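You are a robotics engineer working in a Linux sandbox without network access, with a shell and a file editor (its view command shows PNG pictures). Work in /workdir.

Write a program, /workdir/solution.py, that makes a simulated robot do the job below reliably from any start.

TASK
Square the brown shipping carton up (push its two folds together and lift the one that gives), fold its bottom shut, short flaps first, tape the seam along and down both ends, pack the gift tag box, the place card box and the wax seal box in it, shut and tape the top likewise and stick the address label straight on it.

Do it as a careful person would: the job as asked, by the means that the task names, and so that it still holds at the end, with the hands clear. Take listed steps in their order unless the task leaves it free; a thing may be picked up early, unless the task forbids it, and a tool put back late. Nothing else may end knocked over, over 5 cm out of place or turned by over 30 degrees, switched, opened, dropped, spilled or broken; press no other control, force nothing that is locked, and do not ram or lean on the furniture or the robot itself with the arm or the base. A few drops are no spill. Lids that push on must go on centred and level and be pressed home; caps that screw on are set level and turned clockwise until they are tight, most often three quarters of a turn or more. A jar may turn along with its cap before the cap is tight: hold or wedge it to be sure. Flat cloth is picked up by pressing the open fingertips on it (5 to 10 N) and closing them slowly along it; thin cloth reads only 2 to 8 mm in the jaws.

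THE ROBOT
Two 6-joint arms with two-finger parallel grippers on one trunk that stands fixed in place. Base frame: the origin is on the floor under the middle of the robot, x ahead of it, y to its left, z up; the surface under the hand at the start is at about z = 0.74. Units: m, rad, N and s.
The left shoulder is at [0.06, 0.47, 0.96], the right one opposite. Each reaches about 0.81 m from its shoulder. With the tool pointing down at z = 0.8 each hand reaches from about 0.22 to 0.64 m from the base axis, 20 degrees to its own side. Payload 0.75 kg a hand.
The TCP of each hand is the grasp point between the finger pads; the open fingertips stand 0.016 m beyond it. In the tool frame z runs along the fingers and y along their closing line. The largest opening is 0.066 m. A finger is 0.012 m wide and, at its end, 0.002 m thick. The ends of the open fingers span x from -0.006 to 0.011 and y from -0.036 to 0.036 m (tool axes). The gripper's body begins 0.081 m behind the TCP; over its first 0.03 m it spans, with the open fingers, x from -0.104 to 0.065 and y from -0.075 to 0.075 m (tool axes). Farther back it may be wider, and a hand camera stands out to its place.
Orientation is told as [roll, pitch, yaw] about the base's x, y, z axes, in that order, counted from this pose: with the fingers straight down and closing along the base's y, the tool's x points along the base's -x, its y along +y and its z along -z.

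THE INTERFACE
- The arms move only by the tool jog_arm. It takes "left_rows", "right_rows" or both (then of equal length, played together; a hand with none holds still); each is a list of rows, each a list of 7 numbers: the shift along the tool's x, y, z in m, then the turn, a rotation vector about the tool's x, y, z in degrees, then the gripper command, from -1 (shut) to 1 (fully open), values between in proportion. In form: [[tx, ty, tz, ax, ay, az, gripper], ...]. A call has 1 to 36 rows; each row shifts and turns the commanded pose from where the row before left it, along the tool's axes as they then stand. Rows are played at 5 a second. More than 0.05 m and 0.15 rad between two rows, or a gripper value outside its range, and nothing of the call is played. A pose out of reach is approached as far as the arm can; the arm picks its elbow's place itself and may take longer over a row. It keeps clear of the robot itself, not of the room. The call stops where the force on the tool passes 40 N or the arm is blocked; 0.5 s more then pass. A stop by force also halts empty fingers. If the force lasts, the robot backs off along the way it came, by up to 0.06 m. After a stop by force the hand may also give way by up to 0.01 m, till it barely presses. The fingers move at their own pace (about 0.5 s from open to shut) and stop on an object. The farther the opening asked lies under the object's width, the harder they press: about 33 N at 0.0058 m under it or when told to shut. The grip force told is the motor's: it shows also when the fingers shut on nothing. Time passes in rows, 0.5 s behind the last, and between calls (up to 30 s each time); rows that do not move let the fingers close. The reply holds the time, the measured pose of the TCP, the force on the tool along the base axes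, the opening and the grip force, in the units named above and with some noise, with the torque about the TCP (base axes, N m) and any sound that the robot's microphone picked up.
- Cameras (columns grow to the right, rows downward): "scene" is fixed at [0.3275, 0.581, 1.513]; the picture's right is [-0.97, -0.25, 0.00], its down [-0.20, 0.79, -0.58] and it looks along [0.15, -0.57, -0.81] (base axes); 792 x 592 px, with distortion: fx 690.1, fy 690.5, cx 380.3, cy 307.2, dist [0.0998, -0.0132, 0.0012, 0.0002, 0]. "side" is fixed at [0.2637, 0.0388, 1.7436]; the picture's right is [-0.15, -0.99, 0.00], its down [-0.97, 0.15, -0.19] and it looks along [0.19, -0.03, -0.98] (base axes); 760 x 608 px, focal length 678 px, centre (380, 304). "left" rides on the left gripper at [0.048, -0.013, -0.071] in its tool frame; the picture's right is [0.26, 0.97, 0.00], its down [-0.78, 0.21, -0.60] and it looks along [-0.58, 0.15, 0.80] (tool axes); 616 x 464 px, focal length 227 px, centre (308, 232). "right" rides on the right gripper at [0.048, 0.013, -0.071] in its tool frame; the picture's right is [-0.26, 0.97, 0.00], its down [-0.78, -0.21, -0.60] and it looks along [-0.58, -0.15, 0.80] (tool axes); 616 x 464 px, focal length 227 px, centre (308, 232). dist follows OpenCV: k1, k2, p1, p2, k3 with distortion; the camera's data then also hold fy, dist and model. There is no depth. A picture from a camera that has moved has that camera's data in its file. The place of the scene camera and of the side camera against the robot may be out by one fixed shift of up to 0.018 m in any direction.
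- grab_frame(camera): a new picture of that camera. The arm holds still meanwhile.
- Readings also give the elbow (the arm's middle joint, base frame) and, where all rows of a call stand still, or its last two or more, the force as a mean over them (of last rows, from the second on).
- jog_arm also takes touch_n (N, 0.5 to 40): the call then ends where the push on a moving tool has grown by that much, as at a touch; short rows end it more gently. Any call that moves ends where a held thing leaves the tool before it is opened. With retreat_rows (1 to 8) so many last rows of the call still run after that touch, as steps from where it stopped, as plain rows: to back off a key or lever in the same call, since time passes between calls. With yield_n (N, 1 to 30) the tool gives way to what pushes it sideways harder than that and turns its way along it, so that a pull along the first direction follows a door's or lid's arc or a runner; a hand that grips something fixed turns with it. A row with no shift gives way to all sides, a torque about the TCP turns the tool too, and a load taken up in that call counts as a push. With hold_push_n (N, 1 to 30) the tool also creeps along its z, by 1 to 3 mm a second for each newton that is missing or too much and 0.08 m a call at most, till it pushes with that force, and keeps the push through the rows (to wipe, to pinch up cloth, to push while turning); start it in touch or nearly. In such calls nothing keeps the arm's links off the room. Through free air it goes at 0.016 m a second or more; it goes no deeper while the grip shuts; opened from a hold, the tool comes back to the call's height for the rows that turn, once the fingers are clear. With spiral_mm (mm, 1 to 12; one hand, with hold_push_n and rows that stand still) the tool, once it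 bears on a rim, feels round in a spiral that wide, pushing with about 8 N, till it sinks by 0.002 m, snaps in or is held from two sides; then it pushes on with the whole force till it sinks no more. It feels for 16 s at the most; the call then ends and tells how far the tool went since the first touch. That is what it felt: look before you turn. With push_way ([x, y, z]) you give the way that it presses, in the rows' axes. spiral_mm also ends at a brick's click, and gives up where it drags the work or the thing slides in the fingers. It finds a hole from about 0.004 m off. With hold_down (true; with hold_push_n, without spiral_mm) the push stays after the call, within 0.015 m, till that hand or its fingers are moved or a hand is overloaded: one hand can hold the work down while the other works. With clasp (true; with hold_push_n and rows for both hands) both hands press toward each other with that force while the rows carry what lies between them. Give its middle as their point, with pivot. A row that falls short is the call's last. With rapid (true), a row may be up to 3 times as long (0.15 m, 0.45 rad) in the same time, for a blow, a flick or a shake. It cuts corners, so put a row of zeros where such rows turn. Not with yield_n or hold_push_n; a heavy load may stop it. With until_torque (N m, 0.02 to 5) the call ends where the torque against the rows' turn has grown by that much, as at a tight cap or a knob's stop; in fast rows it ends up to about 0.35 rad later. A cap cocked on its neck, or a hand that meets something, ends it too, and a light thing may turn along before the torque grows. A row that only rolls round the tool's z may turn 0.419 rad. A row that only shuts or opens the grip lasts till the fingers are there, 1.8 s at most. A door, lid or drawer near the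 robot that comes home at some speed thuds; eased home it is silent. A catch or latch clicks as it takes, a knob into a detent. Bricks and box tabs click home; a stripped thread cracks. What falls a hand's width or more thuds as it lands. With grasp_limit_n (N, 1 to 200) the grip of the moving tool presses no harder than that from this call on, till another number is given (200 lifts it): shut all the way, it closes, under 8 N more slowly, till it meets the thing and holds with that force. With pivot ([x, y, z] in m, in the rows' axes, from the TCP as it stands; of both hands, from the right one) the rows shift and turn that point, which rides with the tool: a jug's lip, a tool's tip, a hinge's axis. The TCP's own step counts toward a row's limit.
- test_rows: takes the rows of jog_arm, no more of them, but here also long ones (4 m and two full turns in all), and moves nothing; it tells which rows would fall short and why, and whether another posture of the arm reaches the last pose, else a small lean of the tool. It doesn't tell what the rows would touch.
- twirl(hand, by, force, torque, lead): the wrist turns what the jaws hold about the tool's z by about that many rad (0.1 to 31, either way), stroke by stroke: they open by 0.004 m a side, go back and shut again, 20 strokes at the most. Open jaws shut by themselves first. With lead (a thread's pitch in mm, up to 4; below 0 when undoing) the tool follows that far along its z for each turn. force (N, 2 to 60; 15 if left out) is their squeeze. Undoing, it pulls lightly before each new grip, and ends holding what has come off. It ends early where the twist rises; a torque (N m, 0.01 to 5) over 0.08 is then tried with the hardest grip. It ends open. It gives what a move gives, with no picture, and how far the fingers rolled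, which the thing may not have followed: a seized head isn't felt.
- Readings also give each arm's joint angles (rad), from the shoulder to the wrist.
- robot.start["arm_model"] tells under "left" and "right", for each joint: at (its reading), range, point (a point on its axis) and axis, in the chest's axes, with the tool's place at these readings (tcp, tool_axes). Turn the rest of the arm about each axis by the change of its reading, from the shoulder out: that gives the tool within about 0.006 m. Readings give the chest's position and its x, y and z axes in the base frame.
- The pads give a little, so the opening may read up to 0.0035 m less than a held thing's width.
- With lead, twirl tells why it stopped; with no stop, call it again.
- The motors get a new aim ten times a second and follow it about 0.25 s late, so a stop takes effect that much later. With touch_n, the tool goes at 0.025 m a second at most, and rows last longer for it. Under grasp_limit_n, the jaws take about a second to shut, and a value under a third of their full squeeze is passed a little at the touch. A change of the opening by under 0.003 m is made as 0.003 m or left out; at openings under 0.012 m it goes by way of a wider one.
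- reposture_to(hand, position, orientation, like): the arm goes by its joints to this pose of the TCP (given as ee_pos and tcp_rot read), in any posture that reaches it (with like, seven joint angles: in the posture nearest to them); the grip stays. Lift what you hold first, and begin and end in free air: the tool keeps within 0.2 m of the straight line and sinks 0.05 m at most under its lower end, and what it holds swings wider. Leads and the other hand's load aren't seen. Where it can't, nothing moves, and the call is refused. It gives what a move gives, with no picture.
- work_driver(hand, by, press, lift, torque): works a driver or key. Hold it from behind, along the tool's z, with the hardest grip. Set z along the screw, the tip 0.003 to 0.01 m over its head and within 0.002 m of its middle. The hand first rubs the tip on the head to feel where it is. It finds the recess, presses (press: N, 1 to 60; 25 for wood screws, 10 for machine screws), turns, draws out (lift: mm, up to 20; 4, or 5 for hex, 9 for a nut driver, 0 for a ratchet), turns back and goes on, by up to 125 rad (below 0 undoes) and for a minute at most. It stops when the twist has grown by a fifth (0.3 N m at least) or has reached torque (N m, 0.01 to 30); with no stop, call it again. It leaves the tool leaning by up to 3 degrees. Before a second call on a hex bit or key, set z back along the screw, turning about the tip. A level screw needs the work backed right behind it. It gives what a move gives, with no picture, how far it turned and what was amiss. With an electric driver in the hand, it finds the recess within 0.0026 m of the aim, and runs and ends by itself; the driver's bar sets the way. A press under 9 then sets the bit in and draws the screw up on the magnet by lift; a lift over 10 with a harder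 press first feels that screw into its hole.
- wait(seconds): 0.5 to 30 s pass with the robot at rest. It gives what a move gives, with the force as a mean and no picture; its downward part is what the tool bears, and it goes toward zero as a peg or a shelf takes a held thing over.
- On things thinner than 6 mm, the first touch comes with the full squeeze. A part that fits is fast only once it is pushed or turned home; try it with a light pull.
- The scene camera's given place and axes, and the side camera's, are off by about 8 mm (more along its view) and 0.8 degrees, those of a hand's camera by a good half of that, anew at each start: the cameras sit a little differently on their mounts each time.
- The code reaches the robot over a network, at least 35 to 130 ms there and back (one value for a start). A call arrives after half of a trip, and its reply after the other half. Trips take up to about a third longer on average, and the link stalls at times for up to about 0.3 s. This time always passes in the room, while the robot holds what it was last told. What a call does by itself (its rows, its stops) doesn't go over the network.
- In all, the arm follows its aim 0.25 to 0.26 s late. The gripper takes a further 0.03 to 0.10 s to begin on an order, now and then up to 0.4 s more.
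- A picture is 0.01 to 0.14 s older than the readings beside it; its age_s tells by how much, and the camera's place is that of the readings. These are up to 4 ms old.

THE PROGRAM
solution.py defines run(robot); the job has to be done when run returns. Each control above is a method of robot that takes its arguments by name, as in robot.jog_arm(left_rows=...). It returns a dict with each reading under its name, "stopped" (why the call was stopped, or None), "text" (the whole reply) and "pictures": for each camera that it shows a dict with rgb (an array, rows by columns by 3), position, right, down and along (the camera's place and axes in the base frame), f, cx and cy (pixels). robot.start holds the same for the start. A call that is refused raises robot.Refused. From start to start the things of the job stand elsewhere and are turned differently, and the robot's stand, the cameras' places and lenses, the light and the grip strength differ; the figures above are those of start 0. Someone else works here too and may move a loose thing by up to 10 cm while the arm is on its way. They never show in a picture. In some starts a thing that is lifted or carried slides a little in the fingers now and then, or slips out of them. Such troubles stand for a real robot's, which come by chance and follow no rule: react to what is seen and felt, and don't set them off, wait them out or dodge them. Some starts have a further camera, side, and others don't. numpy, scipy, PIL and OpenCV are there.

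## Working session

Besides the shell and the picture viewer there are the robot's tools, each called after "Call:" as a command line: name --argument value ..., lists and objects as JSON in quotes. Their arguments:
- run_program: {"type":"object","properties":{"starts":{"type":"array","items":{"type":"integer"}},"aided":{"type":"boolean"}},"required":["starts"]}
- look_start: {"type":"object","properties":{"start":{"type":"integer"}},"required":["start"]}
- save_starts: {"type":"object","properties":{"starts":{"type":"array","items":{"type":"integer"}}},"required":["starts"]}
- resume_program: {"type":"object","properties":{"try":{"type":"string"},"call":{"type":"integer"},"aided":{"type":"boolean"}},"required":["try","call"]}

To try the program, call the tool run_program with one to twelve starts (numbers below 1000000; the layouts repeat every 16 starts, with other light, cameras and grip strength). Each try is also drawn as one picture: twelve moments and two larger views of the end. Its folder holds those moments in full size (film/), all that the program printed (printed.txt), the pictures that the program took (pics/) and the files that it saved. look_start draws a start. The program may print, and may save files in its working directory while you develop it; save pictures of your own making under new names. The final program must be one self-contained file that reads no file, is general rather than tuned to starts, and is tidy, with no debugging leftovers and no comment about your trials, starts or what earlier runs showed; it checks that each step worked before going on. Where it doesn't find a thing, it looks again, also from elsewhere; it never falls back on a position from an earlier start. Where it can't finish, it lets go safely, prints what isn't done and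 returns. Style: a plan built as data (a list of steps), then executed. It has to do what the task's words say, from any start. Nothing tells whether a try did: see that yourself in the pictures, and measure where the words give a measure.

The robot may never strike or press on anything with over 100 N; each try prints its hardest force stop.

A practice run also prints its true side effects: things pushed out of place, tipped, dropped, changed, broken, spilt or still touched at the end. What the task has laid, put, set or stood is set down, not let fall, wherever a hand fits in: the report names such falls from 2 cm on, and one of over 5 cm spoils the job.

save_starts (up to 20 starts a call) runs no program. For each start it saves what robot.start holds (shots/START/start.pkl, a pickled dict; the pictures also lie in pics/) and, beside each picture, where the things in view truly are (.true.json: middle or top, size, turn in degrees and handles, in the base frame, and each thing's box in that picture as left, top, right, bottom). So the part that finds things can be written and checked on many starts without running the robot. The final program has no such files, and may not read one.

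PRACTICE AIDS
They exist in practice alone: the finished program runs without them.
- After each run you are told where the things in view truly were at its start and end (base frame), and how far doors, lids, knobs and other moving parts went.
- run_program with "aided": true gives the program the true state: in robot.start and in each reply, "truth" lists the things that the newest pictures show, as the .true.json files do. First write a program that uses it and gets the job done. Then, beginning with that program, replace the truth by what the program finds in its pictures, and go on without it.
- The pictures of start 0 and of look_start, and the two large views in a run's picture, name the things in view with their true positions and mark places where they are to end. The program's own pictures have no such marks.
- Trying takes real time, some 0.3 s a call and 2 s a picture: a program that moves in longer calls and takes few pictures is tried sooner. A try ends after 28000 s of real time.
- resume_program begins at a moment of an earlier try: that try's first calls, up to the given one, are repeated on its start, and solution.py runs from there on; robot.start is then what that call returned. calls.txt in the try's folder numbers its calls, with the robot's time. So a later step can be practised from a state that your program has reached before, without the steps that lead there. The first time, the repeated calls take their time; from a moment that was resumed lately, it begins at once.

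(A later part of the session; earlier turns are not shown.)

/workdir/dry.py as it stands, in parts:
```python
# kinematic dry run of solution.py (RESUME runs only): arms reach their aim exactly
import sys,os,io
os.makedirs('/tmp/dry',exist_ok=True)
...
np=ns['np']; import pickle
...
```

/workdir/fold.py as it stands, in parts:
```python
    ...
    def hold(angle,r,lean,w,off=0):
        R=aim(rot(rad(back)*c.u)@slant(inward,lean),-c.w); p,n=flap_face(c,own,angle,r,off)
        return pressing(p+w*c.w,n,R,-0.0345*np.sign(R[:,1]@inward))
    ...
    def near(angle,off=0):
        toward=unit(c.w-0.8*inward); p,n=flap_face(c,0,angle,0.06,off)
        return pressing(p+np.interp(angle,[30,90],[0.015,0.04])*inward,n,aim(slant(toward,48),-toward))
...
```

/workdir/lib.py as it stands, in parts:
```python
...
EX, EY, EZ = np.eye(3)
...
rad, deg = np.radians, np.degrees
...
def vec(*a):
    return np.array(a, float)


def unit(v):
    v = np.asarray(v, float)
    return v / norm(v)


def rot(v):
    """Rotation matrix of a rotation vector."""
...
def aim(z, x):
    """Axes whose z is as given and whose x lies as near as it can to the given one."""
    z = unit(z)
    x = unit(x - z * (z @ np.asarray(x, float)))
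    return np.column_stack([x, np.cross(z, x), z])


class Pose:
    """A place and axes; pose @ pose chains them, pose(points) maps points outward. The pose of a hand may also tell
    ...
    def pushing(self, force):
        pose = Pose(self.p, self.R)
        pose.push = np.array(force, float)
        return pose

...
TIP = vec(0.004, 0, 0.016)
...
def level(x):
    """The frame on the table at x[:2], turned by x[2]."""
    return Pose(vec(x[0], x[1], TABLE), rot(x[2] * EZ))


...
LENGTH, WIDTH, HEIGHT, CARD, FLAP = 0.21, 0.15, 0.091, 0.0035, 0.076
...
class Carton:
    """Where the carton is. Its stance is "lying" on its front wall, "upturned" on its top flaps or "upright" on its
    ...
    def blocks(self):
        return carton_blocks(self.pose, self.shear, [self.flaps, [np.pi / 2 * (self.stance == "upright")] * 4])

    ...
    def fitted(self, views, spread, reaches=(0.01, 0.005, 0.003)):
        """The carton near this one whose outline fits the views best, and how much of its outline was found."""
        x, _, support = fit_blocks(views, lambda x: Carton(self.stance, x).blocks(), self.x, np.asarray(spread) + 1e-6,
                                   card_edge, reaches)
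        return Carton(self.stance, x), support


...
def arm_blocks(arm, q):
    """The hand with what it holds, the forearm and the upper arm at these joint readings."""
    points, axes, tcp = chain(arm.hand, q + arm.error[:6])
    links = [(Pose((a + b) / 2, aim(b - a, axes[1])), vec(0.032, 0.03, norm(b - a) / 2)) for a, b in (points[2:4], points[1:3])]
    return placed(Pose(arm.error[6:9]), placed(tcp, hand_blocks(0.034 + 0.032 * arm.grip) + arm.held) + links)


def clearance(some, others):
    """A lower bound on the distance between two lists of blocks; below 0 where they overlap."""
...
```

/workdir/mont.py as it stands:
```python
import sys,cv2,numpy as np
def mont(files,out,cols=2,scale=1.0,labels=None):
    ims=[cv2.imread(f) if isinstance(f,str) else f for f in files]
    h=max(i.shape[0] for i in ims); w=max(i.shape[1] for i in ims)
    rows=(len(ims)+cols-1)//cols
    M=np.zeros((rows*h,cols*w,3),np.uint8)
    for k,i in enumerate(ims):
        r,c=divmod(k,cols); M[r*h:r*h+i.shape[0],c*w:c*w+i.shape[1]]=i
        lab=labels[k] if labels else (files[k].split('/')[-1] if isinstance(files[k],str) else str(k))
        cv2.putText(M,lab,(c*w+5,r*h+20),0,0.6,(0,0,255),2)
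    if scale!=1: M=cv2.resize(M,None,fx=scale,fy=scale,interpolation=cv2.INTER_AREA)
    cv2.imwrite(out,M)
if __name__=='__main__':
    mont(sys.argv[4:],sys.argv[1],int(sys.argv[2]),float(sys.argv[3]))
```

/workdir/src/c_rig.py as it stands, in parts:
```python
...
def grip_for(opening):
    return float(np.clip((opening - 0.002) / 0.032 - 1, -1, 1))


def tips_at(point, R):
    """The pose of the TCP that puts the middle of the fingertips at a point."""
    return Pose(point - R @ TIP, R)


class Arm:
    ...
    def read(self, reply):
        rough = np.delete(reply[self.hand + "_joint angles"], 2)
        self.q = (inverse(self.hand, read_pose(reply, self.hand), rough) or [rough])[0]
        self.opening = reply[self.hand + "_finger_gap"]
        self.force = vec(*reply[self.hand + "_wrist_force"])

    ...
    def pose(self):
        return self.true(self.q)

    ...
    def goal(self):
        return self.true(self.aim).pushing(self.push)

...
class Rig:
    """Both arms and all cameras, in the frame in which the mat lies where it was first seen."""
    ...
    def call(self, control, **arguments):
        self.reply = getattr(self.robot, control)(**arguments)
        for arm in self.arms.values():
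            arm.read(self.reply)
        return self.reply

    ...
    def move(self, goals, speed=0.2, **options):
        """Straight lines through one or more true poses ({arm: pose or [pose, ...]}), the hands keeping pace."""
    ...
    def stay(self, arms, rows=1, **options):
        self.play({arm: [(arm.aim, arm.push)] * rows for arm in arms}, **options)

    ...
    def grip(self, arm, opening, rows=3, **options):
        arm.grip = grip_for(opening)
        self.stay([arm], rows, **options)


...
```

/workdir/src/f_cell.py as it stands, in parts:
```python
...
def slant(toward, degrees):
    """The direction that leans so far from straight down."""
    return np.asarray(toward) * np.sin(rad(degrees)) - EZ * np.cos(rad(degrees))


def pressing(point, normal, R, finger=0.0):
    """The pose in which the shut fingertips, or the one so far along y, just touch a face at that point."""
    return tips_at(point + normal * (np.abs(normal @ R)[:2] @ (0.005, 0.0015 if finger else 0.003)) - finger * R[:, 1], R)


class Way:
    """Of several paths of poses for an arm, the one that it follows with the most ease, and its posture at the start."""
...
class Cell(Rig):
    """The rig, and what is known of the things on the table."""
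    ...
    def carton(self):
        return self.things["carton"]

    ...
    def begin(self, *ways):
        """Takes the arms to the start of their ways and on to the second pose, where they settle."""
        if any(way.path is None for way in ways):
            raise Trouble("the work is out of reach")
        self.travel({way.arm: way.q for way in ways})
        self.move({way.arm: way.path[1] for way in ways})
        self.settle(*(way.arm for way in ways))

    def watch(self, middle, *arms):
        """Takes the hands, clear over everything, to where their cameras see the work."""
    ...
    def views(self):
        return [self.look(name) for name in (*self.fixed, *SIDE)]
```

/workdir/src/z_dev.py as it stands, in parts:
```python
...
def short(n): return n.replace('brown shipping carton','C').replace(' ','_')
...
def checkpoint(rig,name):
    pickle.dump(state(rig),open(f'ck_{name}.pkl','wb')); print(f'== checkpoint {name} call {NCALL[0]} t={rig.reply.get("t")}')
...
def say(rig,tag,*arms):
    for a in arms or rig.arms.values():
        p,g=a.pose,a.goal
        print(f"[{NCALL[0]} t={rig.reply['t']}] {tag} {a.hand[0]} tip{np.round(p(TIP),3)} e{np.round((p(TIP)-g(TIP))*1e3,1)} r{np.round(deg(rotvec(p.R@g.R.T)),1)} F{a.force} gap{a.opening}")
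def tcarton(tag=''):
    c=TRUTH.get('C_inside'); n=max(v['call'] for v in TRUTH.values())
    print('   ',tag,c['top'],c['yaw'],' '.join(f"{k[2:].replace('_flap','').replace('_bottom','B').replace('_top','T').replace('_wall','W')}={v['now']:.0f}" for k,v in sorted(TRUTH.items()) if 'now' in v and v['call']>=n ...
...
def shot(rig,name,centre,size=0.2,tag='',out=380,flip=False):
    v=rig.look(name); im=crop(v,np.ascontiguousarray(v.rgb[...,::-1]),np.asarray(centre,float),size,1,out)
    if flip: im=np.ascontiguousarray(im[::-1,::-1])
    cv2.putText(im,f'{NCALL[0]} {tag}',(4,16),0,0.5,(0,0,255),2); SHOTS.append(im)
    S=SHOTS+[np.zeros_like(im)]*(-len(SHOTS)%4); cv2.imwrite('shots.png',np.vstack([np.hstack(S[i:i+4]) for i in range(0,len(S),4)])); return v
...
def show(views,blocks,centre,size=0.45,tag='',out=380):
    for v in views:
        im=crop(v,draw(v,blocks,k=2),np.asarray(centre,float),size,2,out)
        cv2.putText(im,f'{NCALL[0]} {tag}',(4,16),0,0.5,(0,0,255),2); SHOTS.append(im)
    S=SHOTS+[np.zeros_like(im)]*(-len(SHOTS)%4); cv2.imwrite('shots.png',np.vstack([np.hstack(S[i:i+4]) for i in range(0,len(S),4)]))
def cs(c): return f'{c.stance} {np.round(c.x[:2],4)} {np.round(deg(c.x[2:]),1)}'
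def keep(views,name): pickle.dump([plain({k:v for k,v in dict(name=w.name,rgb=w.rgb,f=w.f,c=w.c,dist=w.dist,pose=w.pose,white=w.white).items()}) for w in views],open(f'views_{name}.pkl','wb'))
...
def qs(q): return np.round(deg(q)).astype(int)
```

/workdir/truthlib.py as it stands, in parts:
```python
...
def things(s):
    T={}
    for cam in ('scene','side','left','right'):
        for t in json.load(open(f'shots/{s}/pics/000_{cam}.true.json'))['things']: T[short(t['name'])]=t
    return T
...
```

View /workdir/v/s.png

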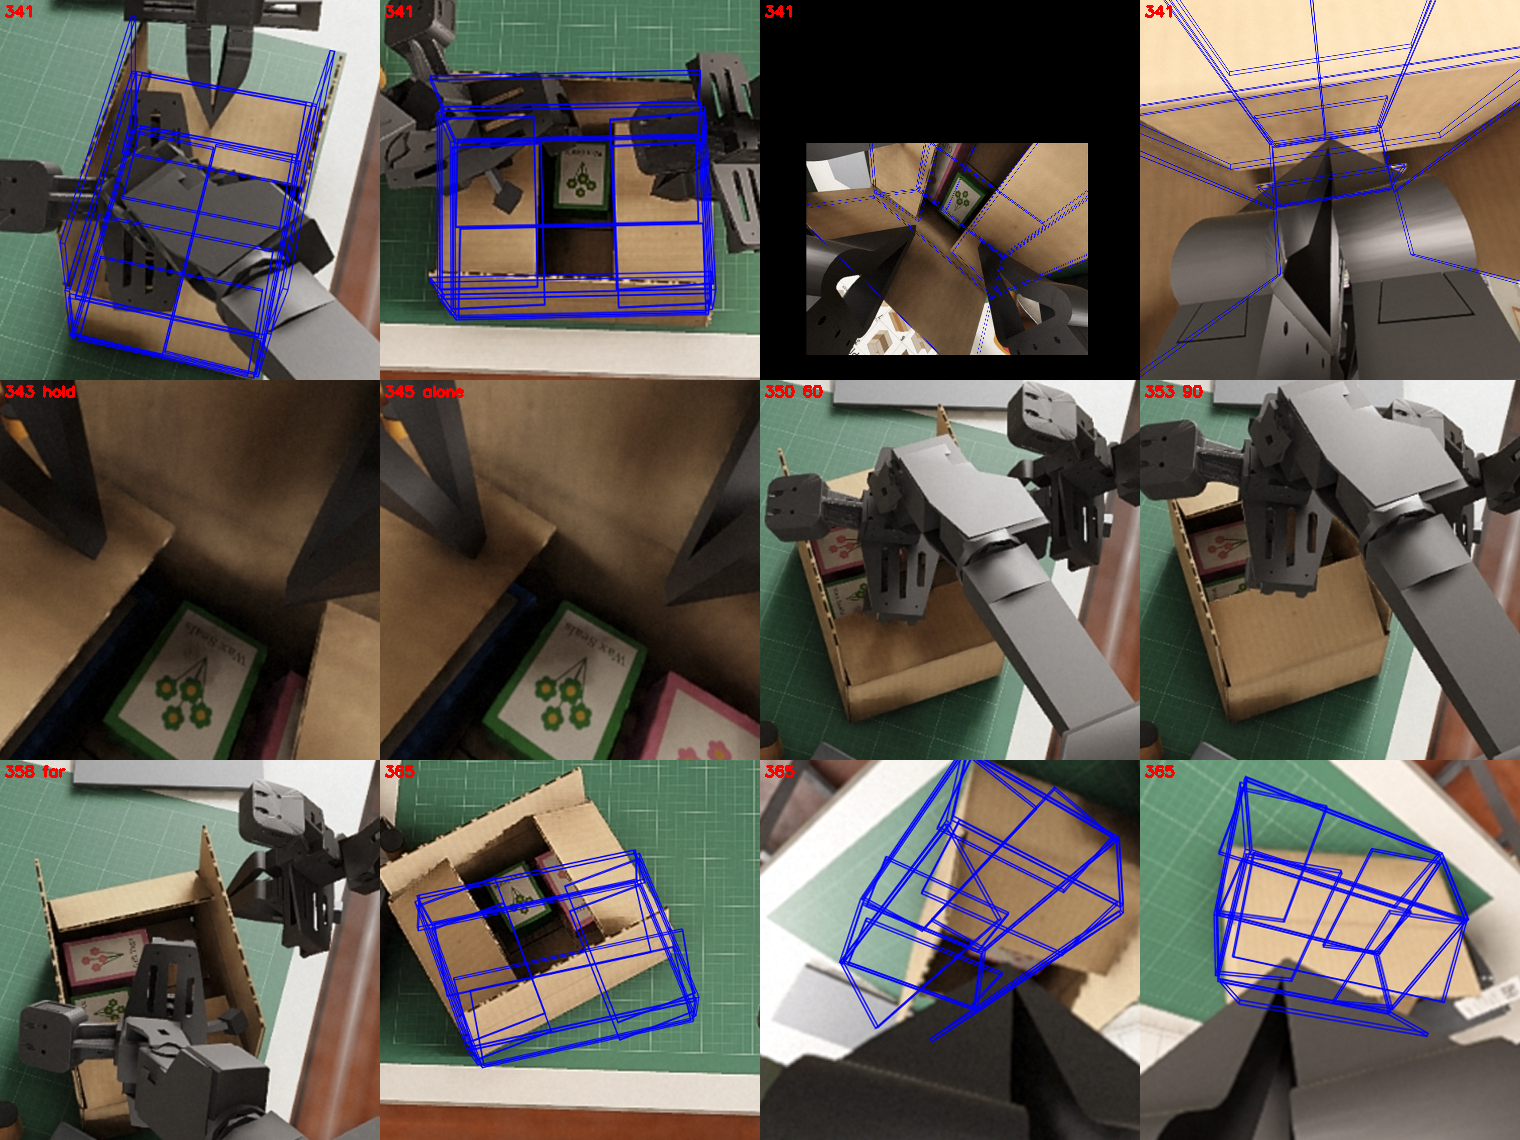

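```bash
cd /workdir
cat > src/k_fold.py <<'EOF'
# ---------------------------------------------------------------- folding an end shut

def on_flap(carton, k, angle, radius, shift, R, force=0.0, off=0.0, finger=0.0):
    """The pose that pushes on a standing carton's flap, folded so far, at that distance from its crease."""
    hinge, t = carton.hinge(k), rad(angle)
    normal = hinge.R @ vec(-np.cos(t), 0, np.sin(t))
    point = hinge(radius * vec(np.sin(t), 0, np.cos(t))) + (CARD / 2 + off) * normal + shift
    return pressing(point, normal, R, finger).pushing(-force * normal)


def flap_path(carton, k, last, radius, shift, axes, force, finger=0.0):
    """From clear above a flap onto it, and round with it to the last angle; axes(angle) gives the hand's axes."""
    first = min(deg(carton.flaps[k]), last - 20)

    def at(angle, force=0.0, off=0.0):
        return on_flap(carton, k, angle, radius, shift, axes(angle), force, off, finger)

    angles = np.linspace(first, last, int((last - first) / 12) + 2)
    return [at(first, off=0.03) + 0.04 * EZ, at(first, off=0.018)] + [at(a, force * min(1, (a - first) / 45)) for a in angles]


def short_way(carton, arm, last, across):
    inward = arm.side * carton.u
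    return Way(arm, [flap_path(carton, 2 + arm.side, last, 0.05, across * carton.w, lambda a: aim(slant(inward, 50 - a / 8), -inward), 5)])


def holding_way(carton, arm, shift=0.0):
    """One open finger presses the short flap on its side down; then the hand rights itself, a finger on each flap."""
    inward, k = arm.side * carton.u, 2 + arm.side

    def axes(lean):
        return aim(rot(rad(8) * carton.u) @ slant(inward, lean), -carton.w)

    finger, where = -0.0345 * np.sign(axes(0)[:, 1] @ inward), 0.046 * carton.w + shift * inward
    path = flap_path(carton, k, 97, 0.0725, where, lambda a: axes(28), 3.5, finger)
    return Way(arm, [path + [on_flap(carton, k, 97, 0.0725, where, axes(lean), force, 0, finger) for lean, force in ((17, 3.5), (6, 7))]])


def long_way(carton, arm, k):
    u, w = arm.side * carton.u, carton.w
    if k == 0:
        axes = [aim(slant(toward, lean), -toward) for lean in (48, 40) for toward in (unit(w + a * u) for a in (0.5, 0, 1.2, 2))]
    else:
        axes = [aim(slant(u, lean), -w) for lean in (42, 32, 52)]
    return Way(arm, [flap_path(carton, k, 90, 0.058, -0.025 * u, lambda a: R, 7) for R in axes])
EOF
cat > e.py <<'EOF'
RESUME='/workdir/runs/055_start15/ck_packed.pkl'
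def main(cell):
    rig=cell; L,R=rig.left,rig.right
    cell.things['carton']=Carton('upright',rig.cx)
    def refit(fl,sp):
        cell.things['carton']=Carton('upright',np.r_[cell.carton.x[:4],rad(fl)]); cell.watch(cell.carton.x); V=cell.views()
        c,s=cell.carton.fitted(V,[0.01,0.01,0.1,0.1,*sp]); print(cs(c),s); tcarton(); cell.things['carton']=c; return c,V
    def flaps(*v): cell.things['carton']=Carton('upright',np.r_[cell.carton.x[:4],rad(v)])
    c=cell.carton; mid=c.level.p+0.1*EZ
    ways=[short_way(c,a,100,0) for a in (L,R)]; L.grip=R.grip=-1
    cell.begin(*ways); cell.move({w.arm:w.path[2:] for w in ways},0.1); say(rig,'folded'); tcarton(); cell.call('wait',seconds=3)
    cell.move({w.arm:[p+0*EZ for p in w.path[:-6:-1]]+[w.path[-5]+0.05*EZ] for w in ways},0.15)
    c,V=refit([0,58,0,58],[0.1,0.2,0.1,0.2]); show(V[1:],c.blocks(),mid,0.3)
    if 'DRY' in os.environ: flaps(0,58,0,58); c=cell.carton
    checkpoint(rig,'pre')
    H,F=L,R; hold,short,near,far=holding_way(c,H),short_way(c,F,93,-0.02),long_way(c,F,0),long_way(c,H,2)
    print([(round(w.ease,2),w.choice) for w in (hold,short,near,far)])
    H.grip=1
    cell.begin(hold,short); say(rig,'begin')
    cell.move({H:hold.path[2:-2],F:short.path[2:]},0.08); say(rig,'folded'); tcarton(); flaps(0,93,0,93)
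    cell.move({H:hold.path[-2:]},0.05); say(rig,'hold',H); tcarton(); shot(rig,H.hand,H.pose(TIP),0.13,'hold',flip=True)
    checkpoint(rig,'hold')
    cell.move({F:[F.goal+0.01*EZ,F.goal+(0.07*EZ-0.06*F.side*c.u)]},0.1); say(rig,'F off',H); tcarton(); shot(rig,H.hand,H.pose(TIP),0.13,'alone',flip=True)
    cell.begin(near); cell.move({F:near.path[2:-3]},0.1); say(rig,'60'); shot(rig,'scene',mid,0.35,'60'); tcarton()
    cell.move({H:[H.goal+0.015*EZ,H.goal+(0.1*EZ-0.03*H.side*c.u)]},0.1)
    cell.move({F:near.path[-3:]+[near.path[-1].pushing(-11*EZ)]},0.1); say(rig,'90',F); shot(rig,'scene',mid,0.35,'90'); tcarton(); flaps(90,90,0,90)
    H.grip=-1; cell.begin(far); cell.move({H:far.path[2:]+[far.path[-1].pushing(-11*EZ)]},0.1); say(rig,'far'); shot(rig,'scene',mid,0.35,'far'); tcarton()
    cell.call('wait',seconds=6)
    cell.move({w.arm:[p+0*EZ for p in w.path[:-7:-1]]+[w.path[-6]+0.05*EZ] for w in (near,far)},0.1)
    c,V=refit([45,90,45,90],[0.2,0.01,0.2,0.01]); keep(V,'shut'); show(V[1:],c.blocks(),mid,0.35)
    checkpoint(rig,'top')
EOF
sed -i 's/^import sys,os,io/import sys,os,io; os.environ["DRY"]="1"/' dry.py
./mk e.py && python3 dry.py -v | cut -c1-170 | grep -v '^\[[0-9]\|^    '
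```

```text
upright [0.4089 0.0082] [-76.4  81.4  -0.6  58.    3.2  55.8] 0.038461538461538464
== checkpoint pre call 328 t=15.2
[(np.float64(0.29), 0), (np.float64(0.29), 0), (np.float64(0.28), 1), (np.float64(0.29), 0)]
== checkpoint hold call 328 t=24.4
upright [0.4111 0.009 ] [-76.   81.2  43.2  90.   46.8  90. ] 0.024752475247524754
== checkpoint top call 328 t=57.0
dry ok, t= 57.0
```

Call:
resume_program --try "055_start15" --call 328 --aided true

```text
start 15: the program ran to its end; ended at 534 s after 39 calls; force stops 0; side effects: none; picture: runs/058_start15/film.png
truly, at the start (base frame, m): brown shipping carton middle [0.482, 0.034, 0.742], turned -87.0 degrees; gift tag box middle [0.605, -0.354, 0.764], turned -165.0 degrees; brown shipping carton inside top [0.443, 0.032, 0.818], turned -87.0 degrees; place card box middle [0.462, -0.381, 0.763], turned -165.0 degrees; wax seal box middle [0.513, -0.29, 0.766], turned -165.0 degrees; address label middle [0.383, 0.266, 0.815], turned -103.0 degrees; brown shipping carton left bottom flap middle [0.401, 0.06, 0.748], turned to 0.0 degrees (shut 90.0, open 0.0); brown shipping carton front bottom flap middle [0.399, 0.029, 0.742], turned to 0.0 degrees (shut 90.0, open 0.0); brown shipping carton left wall middle [0.481, 0.064, 0.748], turned to 2.0 degrees (shut 90.0, open 0.0); label feeder middle [0.427, 0.256, 0.777], turned -103.0 degrees; brown shipping carton back bottom flap middle [0.406, -0.12, 0.751], turned to 0.0 degrees (shut 90.0, open 0.0); brown shipping carton left top flap middle [0.561, 0.068, 0.748], turned to 0.0 degrees (shut 90.0, open 0.0); brown shipping carton front top flap middle [0.566, 0.038, 0.742], turned to 0.0 degrees (shut 90.0, open 0.0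); brown shipping carton back wall middle [0.49, -0.116, 0.751], turned to 178.0 degrees (shut 90.0, open 0.0); brown shipping carton back top flap middle [0.574, -0.112, 0.751], turned to 0.0 degrees (shut 90.0, open 0.0); red tape gun middle [0.58, 0.33, 0.769], turned -90.0 degrees
truly, at the end (base frame, m): brown shipping carton middle [0.515, 0.078, 0.787], turned -49.0 degrees; gift tag box middle [0.514, -0.005, 0.763], turned -50.0 degrees; brown shipping carton inside top [0.457, 0.027, 0.748], turned -49.0 degrees; wax seal box middle [0.489, 0.05, 0.761], turned 131.0 degrees; address label middle [0.383, 0.266, 0.815], turned -103.0 degrees; brown shipping carton left top flap middle [0.411, 0.081, 0.848], turned to 60.2 degrees (shut 90.0, open 0.0); brown shipping carton back top flap middle [0.404, -0.028, 0.871], turned to 1.0 degrees (shut 90.0, open 0.0); brown shipping carton left wall middle [0.389, 0.105, 0.787], turned to 87.5 degrees (shut 90.0, open 0.0); label feeder middle [0.427, 0.256, 0.777], turned -103.0 degrees; brown shipping carton front top flap middle [0.514, 0.077, 0.871], turned to 0.6 degrees (shut 90.0, open 0.0); brown shipping carton back wall middle [0.403, -0.028, 0.787], turned to 92.5 degrees (shut 90.0, open 0.0); brown shipping carton right top flap middle [0.503, -0.028, 0.833], turned to 84.7 degrees (shut 90.0, open 0.0); brown shipping carton right wall middle [0.529, -0.056, 0.787], turned to 87.5 degrees (shut 90.0, open 0.0); brown shipping carton back bottom flap middle [0.432, -0.003, 0.742], turned to 90.1 degrees (shut 90.0, open 0.0); brown shipping carton front bottom flap middle [0.486, 0.053, 0.742], turned to 90.0 degrees (shut 90.0, open 0.0); brown shipping carton right bottom flap middle [0.503, -0.028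, 0.746], turned to 89.8 degrees (shut 90.0, open 0.0)
truly, parts that move: brown shipping carton left bottom flap turns from 90 (shut) to 0 (open) degrees: 0 at the start, 0 to 89.9 on the way, 89.8 at the end; brown shipping carton front bottom flap turns from 90 (shut) to 0 (open) degrees: 0 at the start, 0 to 90 on the way, 90 at the end; brown shipping carton left wall turns from 90 (shut) to 0 (open) degrees: 2 at the start, 2 to 87.5 on the way, 87.5 at the end; brown shipping carton back bottom flap turns from 90 (shut) to 0 (open) degrees: 0 at the start, 0 to 90.2 on the way, 90.1 at the end; brown shipping carton left top flap turns from 90 (shut) to 0 (open) degrees: 0 at the start, 0 to 101.3 on the way, 60.2 at the end; brown shipping carton front top flap turns from 90 (shut) to 0 (open) degrees: 0 at the start, -1.4 to 0.9 on the way, 0.6 at the end; brown shipping carton back wall turns from 90 (shut) to 0 (open) degrees: 178 at the start, 92.5 to 178 on the way, 92.5 at the end; brown shipping carton back top flap turns from 90 (shut) to 0 (open) degrees: 0 at the start, -1.1 to 3.3 on the way, 1 at the end
```

```bash
cd /workdir && ./last
```

```text
## runs/058_start15
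[332 t=476.3] folded l tip[0.407 0.064 0.83 ] e[5.7 1.9 4.2] r[-0.5 -0.6  0.6] F[-7.3  8.7  9.8] gap0.0
[332 t=476.3] folded r tip[ 0.425 -0.049  0.825] e[ 1.   0.3 -0.8] r[-0.3  0.1  0.4] F[-6.9 -4.1  6.2] gap0.0
     [0.408, 0.008, 0.748] -76.0 backB=90 backT=-1 backW=93 frontT=-1 leftB=90 leftT=96 leftW=87 rightB=90 rightT=103 rightW=87
upright [0.4139 0.0039] [-76.1  92.4  -0.3  54.5   0.4  49.6] 0.7700865265760197
     [0.408, 0.007, 0.748] -76.0 backT=-1 backW=93 frontT=-1 leftB=90 leftT=55 leftW=87 rightB=90 rightT=59 rightW=87
== checkpoint pre call 339 t=484.8
[(np.float64(0.28), 0), (np.float64(0.29), 0), (np.float64(0.28), 1), (np.float64(0.29), 0)]
[342 t=492.1] begin l tip[0.451 0.048 0.907] e[-0.6 -0.6 -0.3] r[-0.1  0.1 -0.1] F[-8.5  8.4 -0.6] gap0.066
[342 t=492.1] begin r tip[ 0.412 -0.077  0.874] e[-0.4 -0.3 -0.9] r[-0.2  0.1  0.1] F[ 2.2 -0.4  3.6] gap0.0
[343 t=493.9] folded l tip[0.462 0.02  0.838] e[ 1.6  0.3 -1.3] r[-0.1 -0.2  0. ] F[ 3.  -1.7  5.2] gap0.0657
[343 t=493.9] folded r tip[ 0.409 -0.058  0.832] e[ 2.4 -1.8  1.1] r[-0.   0.3 -0.6] F[-7.5 -8.6  8. ] gap0.0
     [0.408, 0.007, 0.748] -76.0 backB=90 backT=-0 backW=93 frontB=90 frontT=-1 leftT=98 leftW=87 rightB=90 rightT=95 rightW=87
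[344 t=496.5] hold l tip[0.462 0.018 0.822] e[ 0.4  1.8 -4.1] r[0.3 0.5 0.2] F[-10.7  11.9   1. ] gap0.0657
     [0.408, 0.007, 0.748] -76.0 backB=90 backT=-0 backW=93 frontB=90 frontT=-1 leftB=90 leftT=100 leftW=87 rightB=90 rightT=95 rightW=87
== checkpoint hold call 345 t=496.5
[346 t=498.6] F off l tip[0.462 0.018 0.822] e[ 0.4  1.9 -4. ] r[0.4 0.4 0.2] F[-10.   12.3   2.2] gap0.0657
     [0.408, 0.007, 0.748] -76.0 backB=90 backT=0 backW=93 frontB=90 frontT=-1 leftB=90 leftT=100 leftW=87 rightB=90 rightT=95 rightW=87
[351 t=508.1] 60 l tip[0.469 0.024 0.822] e[ 7.7  8.6 -3.9] r[ 0.8 -0.1  1. ] F[-3.4  5.6  2.3] gap0.066
[351 t=508.1] 60 r tip[ 0.396 -0.037  0.861] e[ 4.3 -6.6 -7. ] r[-0.4  0.5 -1.3] F[-6.1 -9.2  3. ] gap0.0
     [0.456, 0.012, 0.748] -53.0 backB=90 backT=3 backW=93 frontB=90 frontT=-1 leftB=90 leftT=101 leftW=87 rightB=90 rightT=87
[354 t=512.0] 90 r tip[ 0.4  -0.03  0.83] e[-2.5 -2.1 -8.6] r[-0.3  0.8 -0.6] F[-2.8 -4.9  7.5] gap0.0
     [0.464, 0.016, 0.748] -52.0 backB=90 backT=1 backW=93 frontT=-1 leftB=90 leftT=60 leftW=87 rightB=90 rightT=87 rightW=87
[359 t=520.4] far l tip[0.416 0.04  0.82 ] e[ -8.8   4.3 -16.3] r[ 1.6  0.5 -1.4] F[-0.1  0.8  9.2] gap0.0
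[359 t=520.4] far r tip[ 0.4   -0.03   0.825] e[ -3.   -2.2 -12.8] r[-0.4  1.1 -0.5] F[-1.2 -2.6  3.2] gap0.0
     [0.456, 0.027, 0.748] -49.0 backB=90 backT=1 backW=93 frontB=90 frontT=1 leftB=90 leftT=101 leftW=87 rightB=90 rightT=86
upright [0.4223 0.0068] [-80.9  92.1  42.6  90.   59.1  90. ] 0.039192399049881234
     [0.457, 0.027, 0.748] -49.0 backB=90 backT=1 backW=92 frontB=90 frontT=1 leftT=60 leftW=88 rightB=90 rightT=85 rightW=88
== checkpoint top call 367 t=533.4
```

View /workdir/v/s.png

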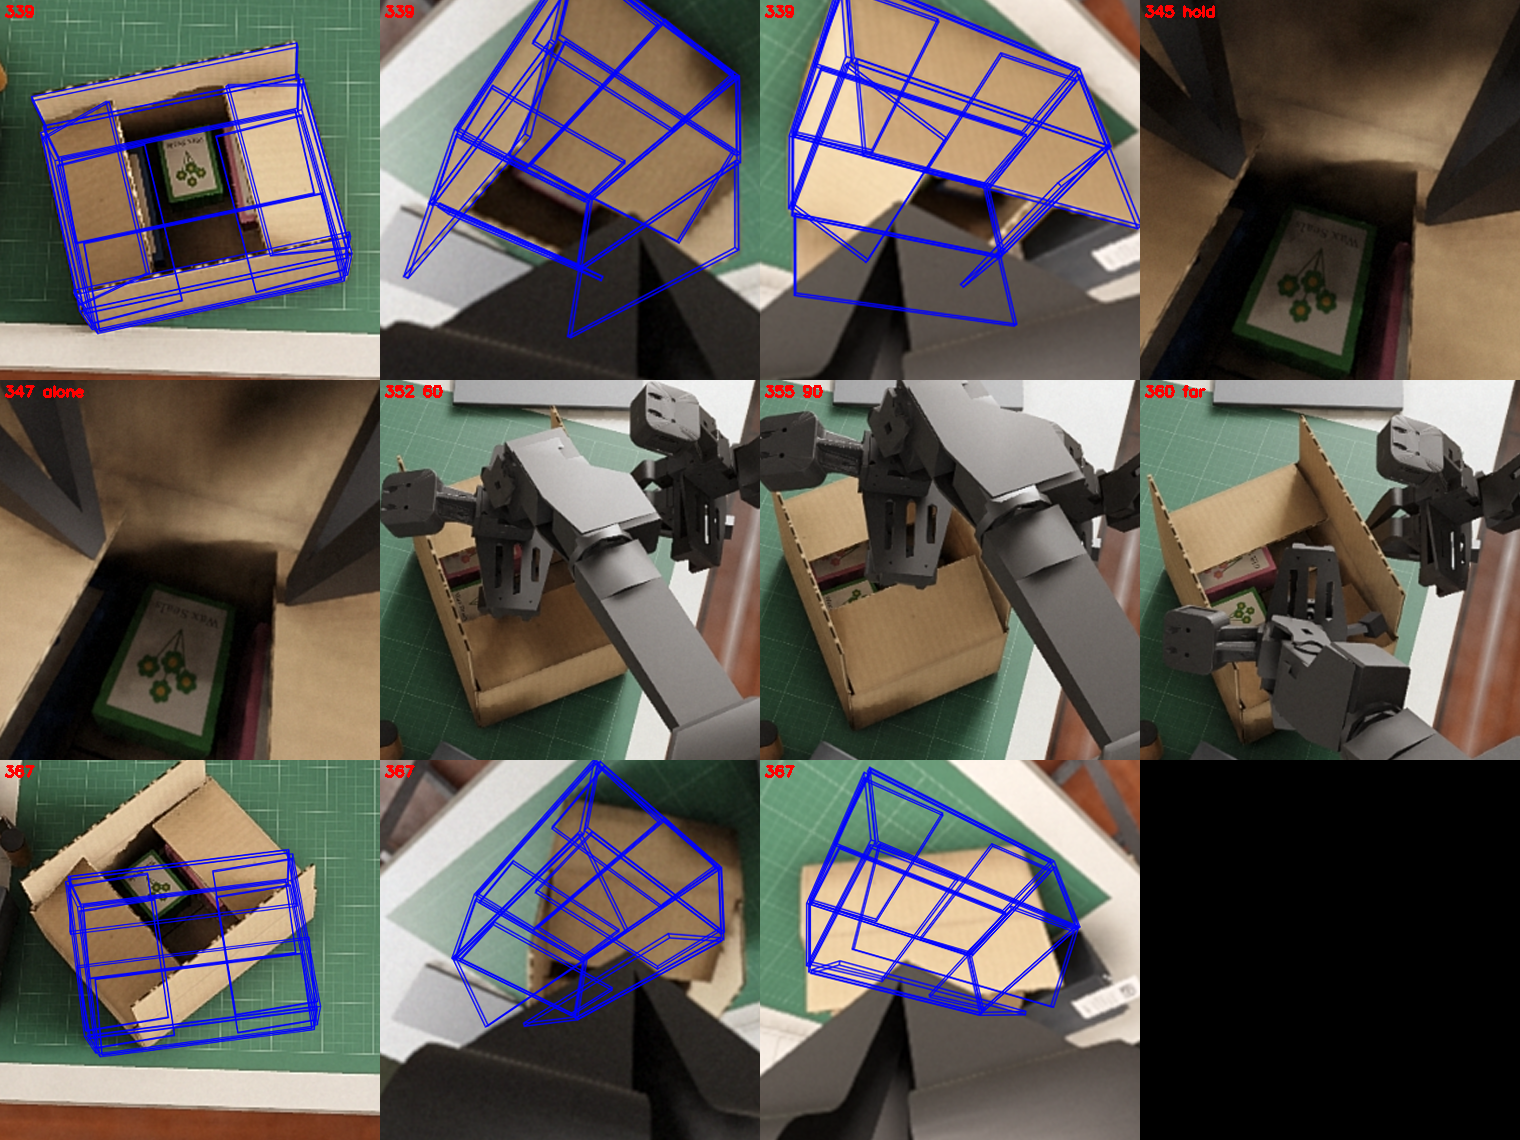

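```bash
cd /workdir && for r in 041 043 054; do echo "## $r"; cut -c1-175 runs/${r}_*/out.txt | head -22; done; python3 mont.py v/a.png 2 0.8 runs/058_start15/im/352_scene.png runs/058_start15/im/355_scene.png
```

```text
## 041
[133 t=183.0] th15 l tip[0.511 0.042 0.969] e[ 7.2  6.8 -0.9] r[ 0.2 -1.   0.6] F[22.6 -7.6  1. ] gap0.0
[133 t=183.0] th15 r tip[0.368 0.021 0.971] e[ 1.5 -2.9  1.4] r[-0.1  0.1 -0.2] F[-13.7 -12.2   2.7] gap0.0
     [0.436, 0.034, 0.901] -79.0 backB=14 backT=-0 backW=90 frontB=14 frontT=1 leftB=78 leftW=90 rightB=80 rightT=0 rightW=90
[135 t=184.6] th30 l tip[0.512 0.056 0.969] e[24.7 22.5  4.7] r[-0.2 -1.9  2.6] F[24.  -3.3  4.9] gap0.0
[135 t=184.6] th30 r tip[0.375 0.028 0.971] e[-7.6  2.5  6.1] r[0.1 0.  0.4] F[-17.4 -15.3   9.1] gap0.0
     [0.439, 0.044, 0.901] -76.0 backB=14 backT=0 backW=90 frontB=15 frontT=-0 leftB=78 leftW=90 rightB=80 rightT=0 rightW=90
[137 t=186.7] th60 l tip[0.509 0.079 0.963] e[47.1 37.1 20.6] r[-1.5 -3.8  5.8] F[28.3 -2.  11.6] gap0.0
[137 t=186.7] th60 r tip[0.379 0.038 0.971] e[-30.1  21.3  28.2] r[ 2.3 -0.4  3.1] F[-18.  -11.1  24.9] gap0.0
     [0.439, 0.058, 0.901] -71.0 backB=16 backT=0 backW=90 frontB=17 frontT=-0 leftB=79 leftT=0 leftW=90 rightB=80 rightW=90
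[139] STOP stopped in row 5 (right hand): the force on the tool passed its limit at 44 N (the readings are from after the
[139]   >> ['stops so far: 1, the hardest at 44 N']
[139 t=188.5] th90 l tip[0.513 0.09  0.961] e[0. 0. 0.] r[0. 0. 0.] F[-4.6  4.2 -2. ] gap0.0
[139 t=188.5] th90 r tip[0.374 0.039 0.956] e[0. 0. 0.] r[0. 0. 0.] F[-2.5 -1.5 -1.2] gap0.0
     [0.441, 0.06, 0.901] -64.0 backB=12 backT=0 backW=91 frontB=12 frontT=-1 leftB=80 leftT=2 leftW=89 rightB=80 rightW=89
[141] STOP stopped in row 7 (left hand): the force on the tool passed its limit at 43 N (the readings are from after the 
[141]   >> ['stops so far: 2, the hardest at 44 N']
[141 t=190.7] th105 l tip[0.514 0.091 0.963] e[0. 0. 0.] r[0. 0. 0.] F[ 2.7 -1.4  2.5] gap0.0
[141 t=190.7] th105 r tip[0.372 0.037 0.938] e[0. 0. 0.] r[0. 0. 0.] F[-5.3 -6.   0.1] gap0.0
     [0.443, 0.06, 0.901] -64.0 backB=12 backT=0 backW=90 frontB=13 frontT=-0 leftB=79 leftT=2 leftW=90 rightB=80 rightW=90
[143]   >> ['stops so far: 2, the hardest at 44 N']
[143 t=199.6] held l tip[0.514 0.091 0.963] e[-0.4  0.5  0.2] r[-0.   0.1 -0.1] F[ 4.  -1.2  2.1] gap0.0
[143 t=199.6] held r tip[0.371 0.037 0.939] e[-0.3  0.1  0.4] r[-0.1 -0.1  0.2] F[-1.7 -3.2  1. ] gap0.0
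## 043
[151 t=221.2] th15 l tip[0.506 0.04  0.971] e[4.3 3.7 0.9] r[-0.3 -0.4  0.9] F[19.4 -7.7  1.9] gap0.0
[151 t=221.2] th15 r tip[0.367 0.018 0.967] e[ 2.4 -3.5 -2.9] r[-0.6  0.2 -0.3] F[-12.1 -10.1  -1.1] gap0.0
     [0.429, 0.035, 0.901] -75.0 backB=12 backT=-0 backW=93 frontB=17 frontT=1 leftB=91 leftW=87 rightB=91 rightT=0 rightW=87
[153 t=222.6] th30 l tip[0.495 0.042 0.966] e[9.5 8.4 1.3] r[-0.3 -0.6  1.3] F[19.3 -6.   1.7] gap0.0
[153 t=222.6] th30 r tip[0.375 0.025 0.963] e[-5.1  1.2 -2.2] r[-0.3 -0.2  0.7] F[-13.8  -7.9   1.3] gap0.0
     [0.429, 0.035, 0.901] -75.0 backB=22 backT=-0 backW=93 frontB=27 frontT=1 leftB=91 leftW=87 rightB=91 rightT=0 rightW=87
[155 t=224.7] th60 l tip[0.466 0.049 0.945] e[6.9 5.9 3. ] r[-0.4 -0.7  0.9] F[13.1 -6.6  2.5] gap0.0
[155 t=224.7] th60 r tip[0.404 0.016 0.942] e[-2.7  2.1  0.1] r[-0.1  0.2  0.3] F[-9.7 -8.5  4.4] gap0.0
     [0.429, 0.035, 0.901] -75.0 backB=53 backT=0 backW=93 frontB=58 frontT=1 leftB=91 leftW=87 rightB=91 rightT=0 rightW=87
[157 t=226.8] th90 l tip[0.451 0.055 0.913] e[ 2.6 -0.1  2.4] r[-0.5 -0.1  0.9] F[ 2.9 -3.   7.7] gap0.0
[157 t=226.8] th90 r tip[0.408 0.011 0.911] e[-9.5  8.   0.4] r[0.1 0.3 0.8] F[0.6 4.  8.9] gap0.0
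     [0.424, 0.027, 0.901] -75.0 backB=86 backT=-2 backW=89 frontB=90 frontT=4 leftB=91 leftW=91 rightB=91 rightT=0 rightW=91
[159 t=228.0] th100 l tip[0.455 0.055 0.909] e[5.7 0.7 9.2] r[-0.9 -1.   0.6] F[ 2.3  0.3 14.5] gap0.0
[159 t=228.0] th100 r tip[0.412 0.012 0.911] e[-5.1  8.8 11.3] r[ 1.3 -0.2  0.3] F[ 3.6  4.5 15.4] gap0.0
     [0.428, 0.028, 0.901] -75.0 backB=90 backT=1 backW=89 frontB=90 frontT=2 leftB=91 leftT=0 leftW=91 rightB=91 rightW=91
[161 t=236.8] held l tip[0.455 0.055 0.909] e[5.9 0.7 9.2] r[-1.1 -0.9  0.9] F[ 1.   0.9 14.1] gap0.0
[161 t=236.8] held r tip[0.412 0.012 0.911] e[-4.9  8.8 11.3] r[ 1.5 -0.   0.1] F[ 2.1  2.7 15.3] gap0.0
     [0.428, 0.028, 0.901] -75.0 backB=90 backT=1 backW=89 frontB=90 frontT=2 leftB=91 leftT=0 leftW=91 rightB=91 rightW=91
     [0.428, 0.031, 0.901] -73.0 backB=53 backT=-0 backW=93 frontB=53 frontT=1 leftB=91 leftT=0 leftW=87 rightB=91 rightW=87
     [0.428, 0.031, 0.901] -73.0 backB=53 backW=93 frontB=53 leftB=91 leftT=0 leftW=87 rightB=91 rightT=0 rightW=87
upturned [0.4341 0.0284] [-73.2  87.4  53.2  90.   53.7  90. ] 0.7762836185819071
== checkpoint long call 167 t=241.5
## 054
   clr above LR 22 Lc 65 Rc 65  qL [41. 33. 68. 23. 54. 47.] qR [49. 28. 77. 26. 61. 20.]
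   clr in LR 22 Lc 15 Rc 15  qL [41. 36. 73. 25. 47. 43.] qR [49. 31. 82. 29. 55. 15.]
[272 t=383.1] th-20 l tip[0.495 0.025 0.89 ] e[-4.9 -3.3  0.3] r[ 0.1  0.3 -0.6] F[-14.5   8.8   1.5] gap0.0
[272 t=383.1] th-20 r tip[ 0.33  -0.017  0.889] e[ 4.6 -0.9 -0.8] r[-0.1 -0.  -0.5] F[11.4  9.6 -1.8] gap0.0
     [0.407, 0.01, 0.748] -76.0 backB=90 backT=-5 backW=93 frontB=90 frontT=-9 leftB=90 leftT=0 leftW=87 rightB=90 rightT=-2 rightW=87
[274 t=385.0] th-45 l tip[0.522 0.036 0.878] e[ 0.2  1.5 -0.4] r[-0.  -0.1 -0. ] F[-15.6   8.3   3.3] gap0.0
[274 t=385.0] th-45 r tip[ 0.309 -0.021  0.887] e[5.5 0.7 8.6] r[ 0.7 -0.4 -1.1] F[9.  7.4 6.1] gap0.0
     [0.42, 0.02, 0.748] -122.0 backB=90 backT=-7 backW=93 frontB=90 frontT=-5 leftB=90 leftT=-3 leftW=87 rightB=90 rightT=-10 rightW=87
[276 t=386.6] th-65 l tip[0.531 0.032 0.869] e[-4.2 -6.   5.8] r[-0.4 -0.8 -0.9] F[-15.5   7.8   8.8] gap0.0
[276 t=386.6] th-65 r tip[ 0.294 -0.025  0.871] e[ 4.3 -0.5  7.8] r[ 0.7 -0.8 -0.2] F[4.1 1.8 7.9] gap0.0
     [0.424, 0.019, 0.748] -127.0 backT=-1 backW=93 frontB=90 frontT=-7 leftB=90 leftT=-14 leftW=87 rightB=90 rightT=-32 rightW=87
[278 t=393.5] held l tip[0.531 0.031 0.869] e[-3.8 -6.2  5.7] r[-0.5 -0.7 -0.9] F[-11.9   5.1   8.3] gap0.0
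[278 t=393.5] held r tip[ 0.292 -0.025  0.869] e[ 1.8 -0.4  5.6] r[ 0.5 -0.6 -0. ] F[1.8 0.1 5.9] gap0.0
     [0.424, 0.019, 0.748] -127.0 backT=-1 backW=93 frontB=90 frontT=-7 leftB=90 leftT=-14 leftW=87 rightB=90 rightT=-34 rightW=87
     [0.424, 0.019, 0.748] -127.0 backB=90 backT=-1 backW=93 frontB=90 frontT=-1 leftB=90 leftT=-1 leftW=87 rightB=90 rightT=-16 rightW=87
     [0.448, 0.035, 0.748] -129.0 backB=90 backT=-1 backW=93 frontT=-1 leftT=-1 leftW=87 rightB=90 rightT=-16 rightW=87
upright [0.4031 0.0138] [-70.5  93.  -10.8   0.7 -42.3  -0.2] 0.06993865030674846
== checkpoint spread call 284 t=398.2
```

View /workdir/runs/058_start15/film.png

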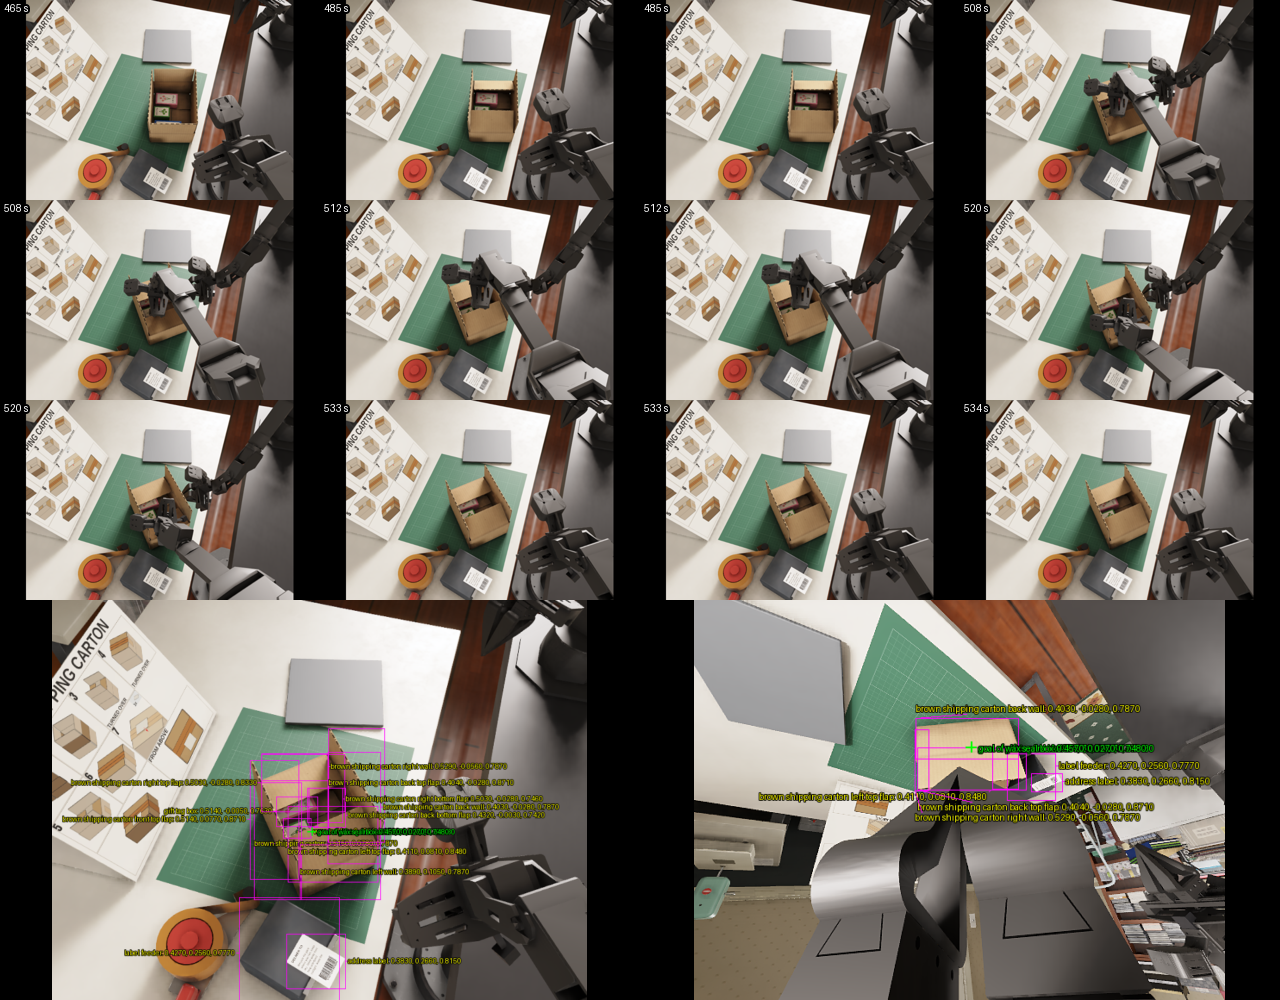

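```bash
cd /workdir
python3 - <<'EOF'
s=open('/workdir/src/k_fold.py').read()
a=s.index('def long_way')
s=s[:a]+'''def pinching_way(carton, arm, k, last=78):
    """The fingers take a long flap by its end and turn it about its crease."""
    inward, first = arm.side * carton.u, min(deg(carton.flaps[k]), 50)

    def at(angle, lean, roll):
        flap = carton.hinge(k) @ Pose(R=rot(rad(angle) * EY))
        z = inward * np.sin(rad(lean)) - flap.R[:, 2] * np.cos(rad(lean))
        return tips_at(flap(0.048 * EZ) - 0.076 * inward, aim(z, roll * flap.R[:, 2]))

    paths = []
    for lean, roll in ((65, -1), (65, 1), (75, -1), (75, 1)):
        start = at(first, lean, roll)
        back = start + -0.045 * start.R[:, 2]
        paths.append([back + 0.03 * EZ, back, start] + [at(a, lean, roll).pushing(-(3 + a / 25) * EZ) for a in np.linspace(first, last, 9)[1:]])
    return Way(arm, paths)
'''
open('/workdir/src/k_fold.py','w').write(s)
EOF
cat > e.py <<'EOF'
RESUME='/workdir/runs/058_start15/ck_hold.pkl'
def main(cell):
    rig=cell; L,R=rig.left,rig.right
    def refit(fl,sp):
        cell.things['carton']=Carton('upright',np.r_[cell.carton.x[:4],rad(fl)]); cell.watch(cell.carton.x); V=cell.views()
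        c,s=cell.carton.fitted(V,[0.01,0.01,0.1,0.1,*sp]); print(cs(c),s); tcarton(); cell.things['carton']=c; return c,V
    def flaps(*v): cell.things['carton']=Carton('upright',np.r_[cell.carton.x[:4],rad(v)])
    c=cell.carton; mid=c.level.p+0.1*EZ
    H,F=L,R; near,far=pinching_way(c,F,0),pinching_way(c,H,2)
    print([(round(w.ease,2),w.choice,qs(w.q)) for w in (near,far)])
    cell.move({F:[F.goal+0.01*EZ,F.goal+(0.07*EZ-0.06*F.side*c.u)]},0.1)
    def clr(tag,a):
        A=arm_blocks(a,a.aim); print('   clr',tag,round(clearance(arm_blocks(L,L.aim),arm_blocks(R,R.aim))*1e3),round(clearance(A[8:],cell.carton.blocks())*1e3),qs(a.aim))
    for w,k in ((near,0),(far,2)):
        a=w.arm; a.grip=grip_for(0.03)
        cell.begin(w); cell.move({a:w.path[2]},0.08); clr('in',a); cell.grip(a,0,3,grasp_limit_n=200); say(rig,'pinch',a); tcarton(); shot(rig,'side',mid,0.35,'pinch')
        cell.move({a:w.path[3:6]},0.1); say(rig,'30',a); tcarton()
        cell.move({a:w.path[6:]},0.1); say(rig,'78',a); tcarton(); flaps(78,90,39*k,90); clr('78',a); shot(rig,'scene',mid,0.35,'78')
        if a is F: cell.move({H:[H.goal+0.015*EZ,H.goal+(0.1*EZ-0.03*H.side*c.u)]},0.1); tcarton()
    cell.call('wait',seconds=5); checkpoint(rig,'pinched')
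    cell.move({w.arm:[p+0*EZ for p in w.path[:-5:-1]] for w in (near,far)},0.1); tcarton()
    L.grip=R.grip=grip_for(0.02); cell.stay([L,R],2)
    cell.move({a:a.goal+-0.05*a.goal.R[:,2] for a in (L,R)},0.1)
    c,V=refit([45,90,45,90],[0.2,0.01,0.2,0.01]); keep(V,'shut'); show(V,c.blocks(),mid,0.35)
    checkpoint(rig,'top')
EOF
./mk e.py && python3 dry.py -v | cut -c1-170 | grep -v '^\[[0-9]\|^     '
```

```text
[(np.float64(0.19), 2, array([  23,   25,  113,   81,   75, -138])), (np.float64(0.28), 0, array([ 22,  19, 113, -86, -47,  56]))]
   clr in 43 53 [  29   33  111   87   71 -143]
   clr 78 39 46 [ 26  58  79  81  91 -59]
   clr in 156 50 [ 26  29 108 -78 -44  48]
   clr 78 154 36 [ 43  39 126  -7 -71 -77]
== checkpoint pinched call 345 t=36.2
upright [0.4131 0.0079] [-79.3  84.8  47.3  90.   55.6  90. ] 0.022871664548919948
== checkpoint top call 345 t=45.2
dry ok, t= 45.2
```

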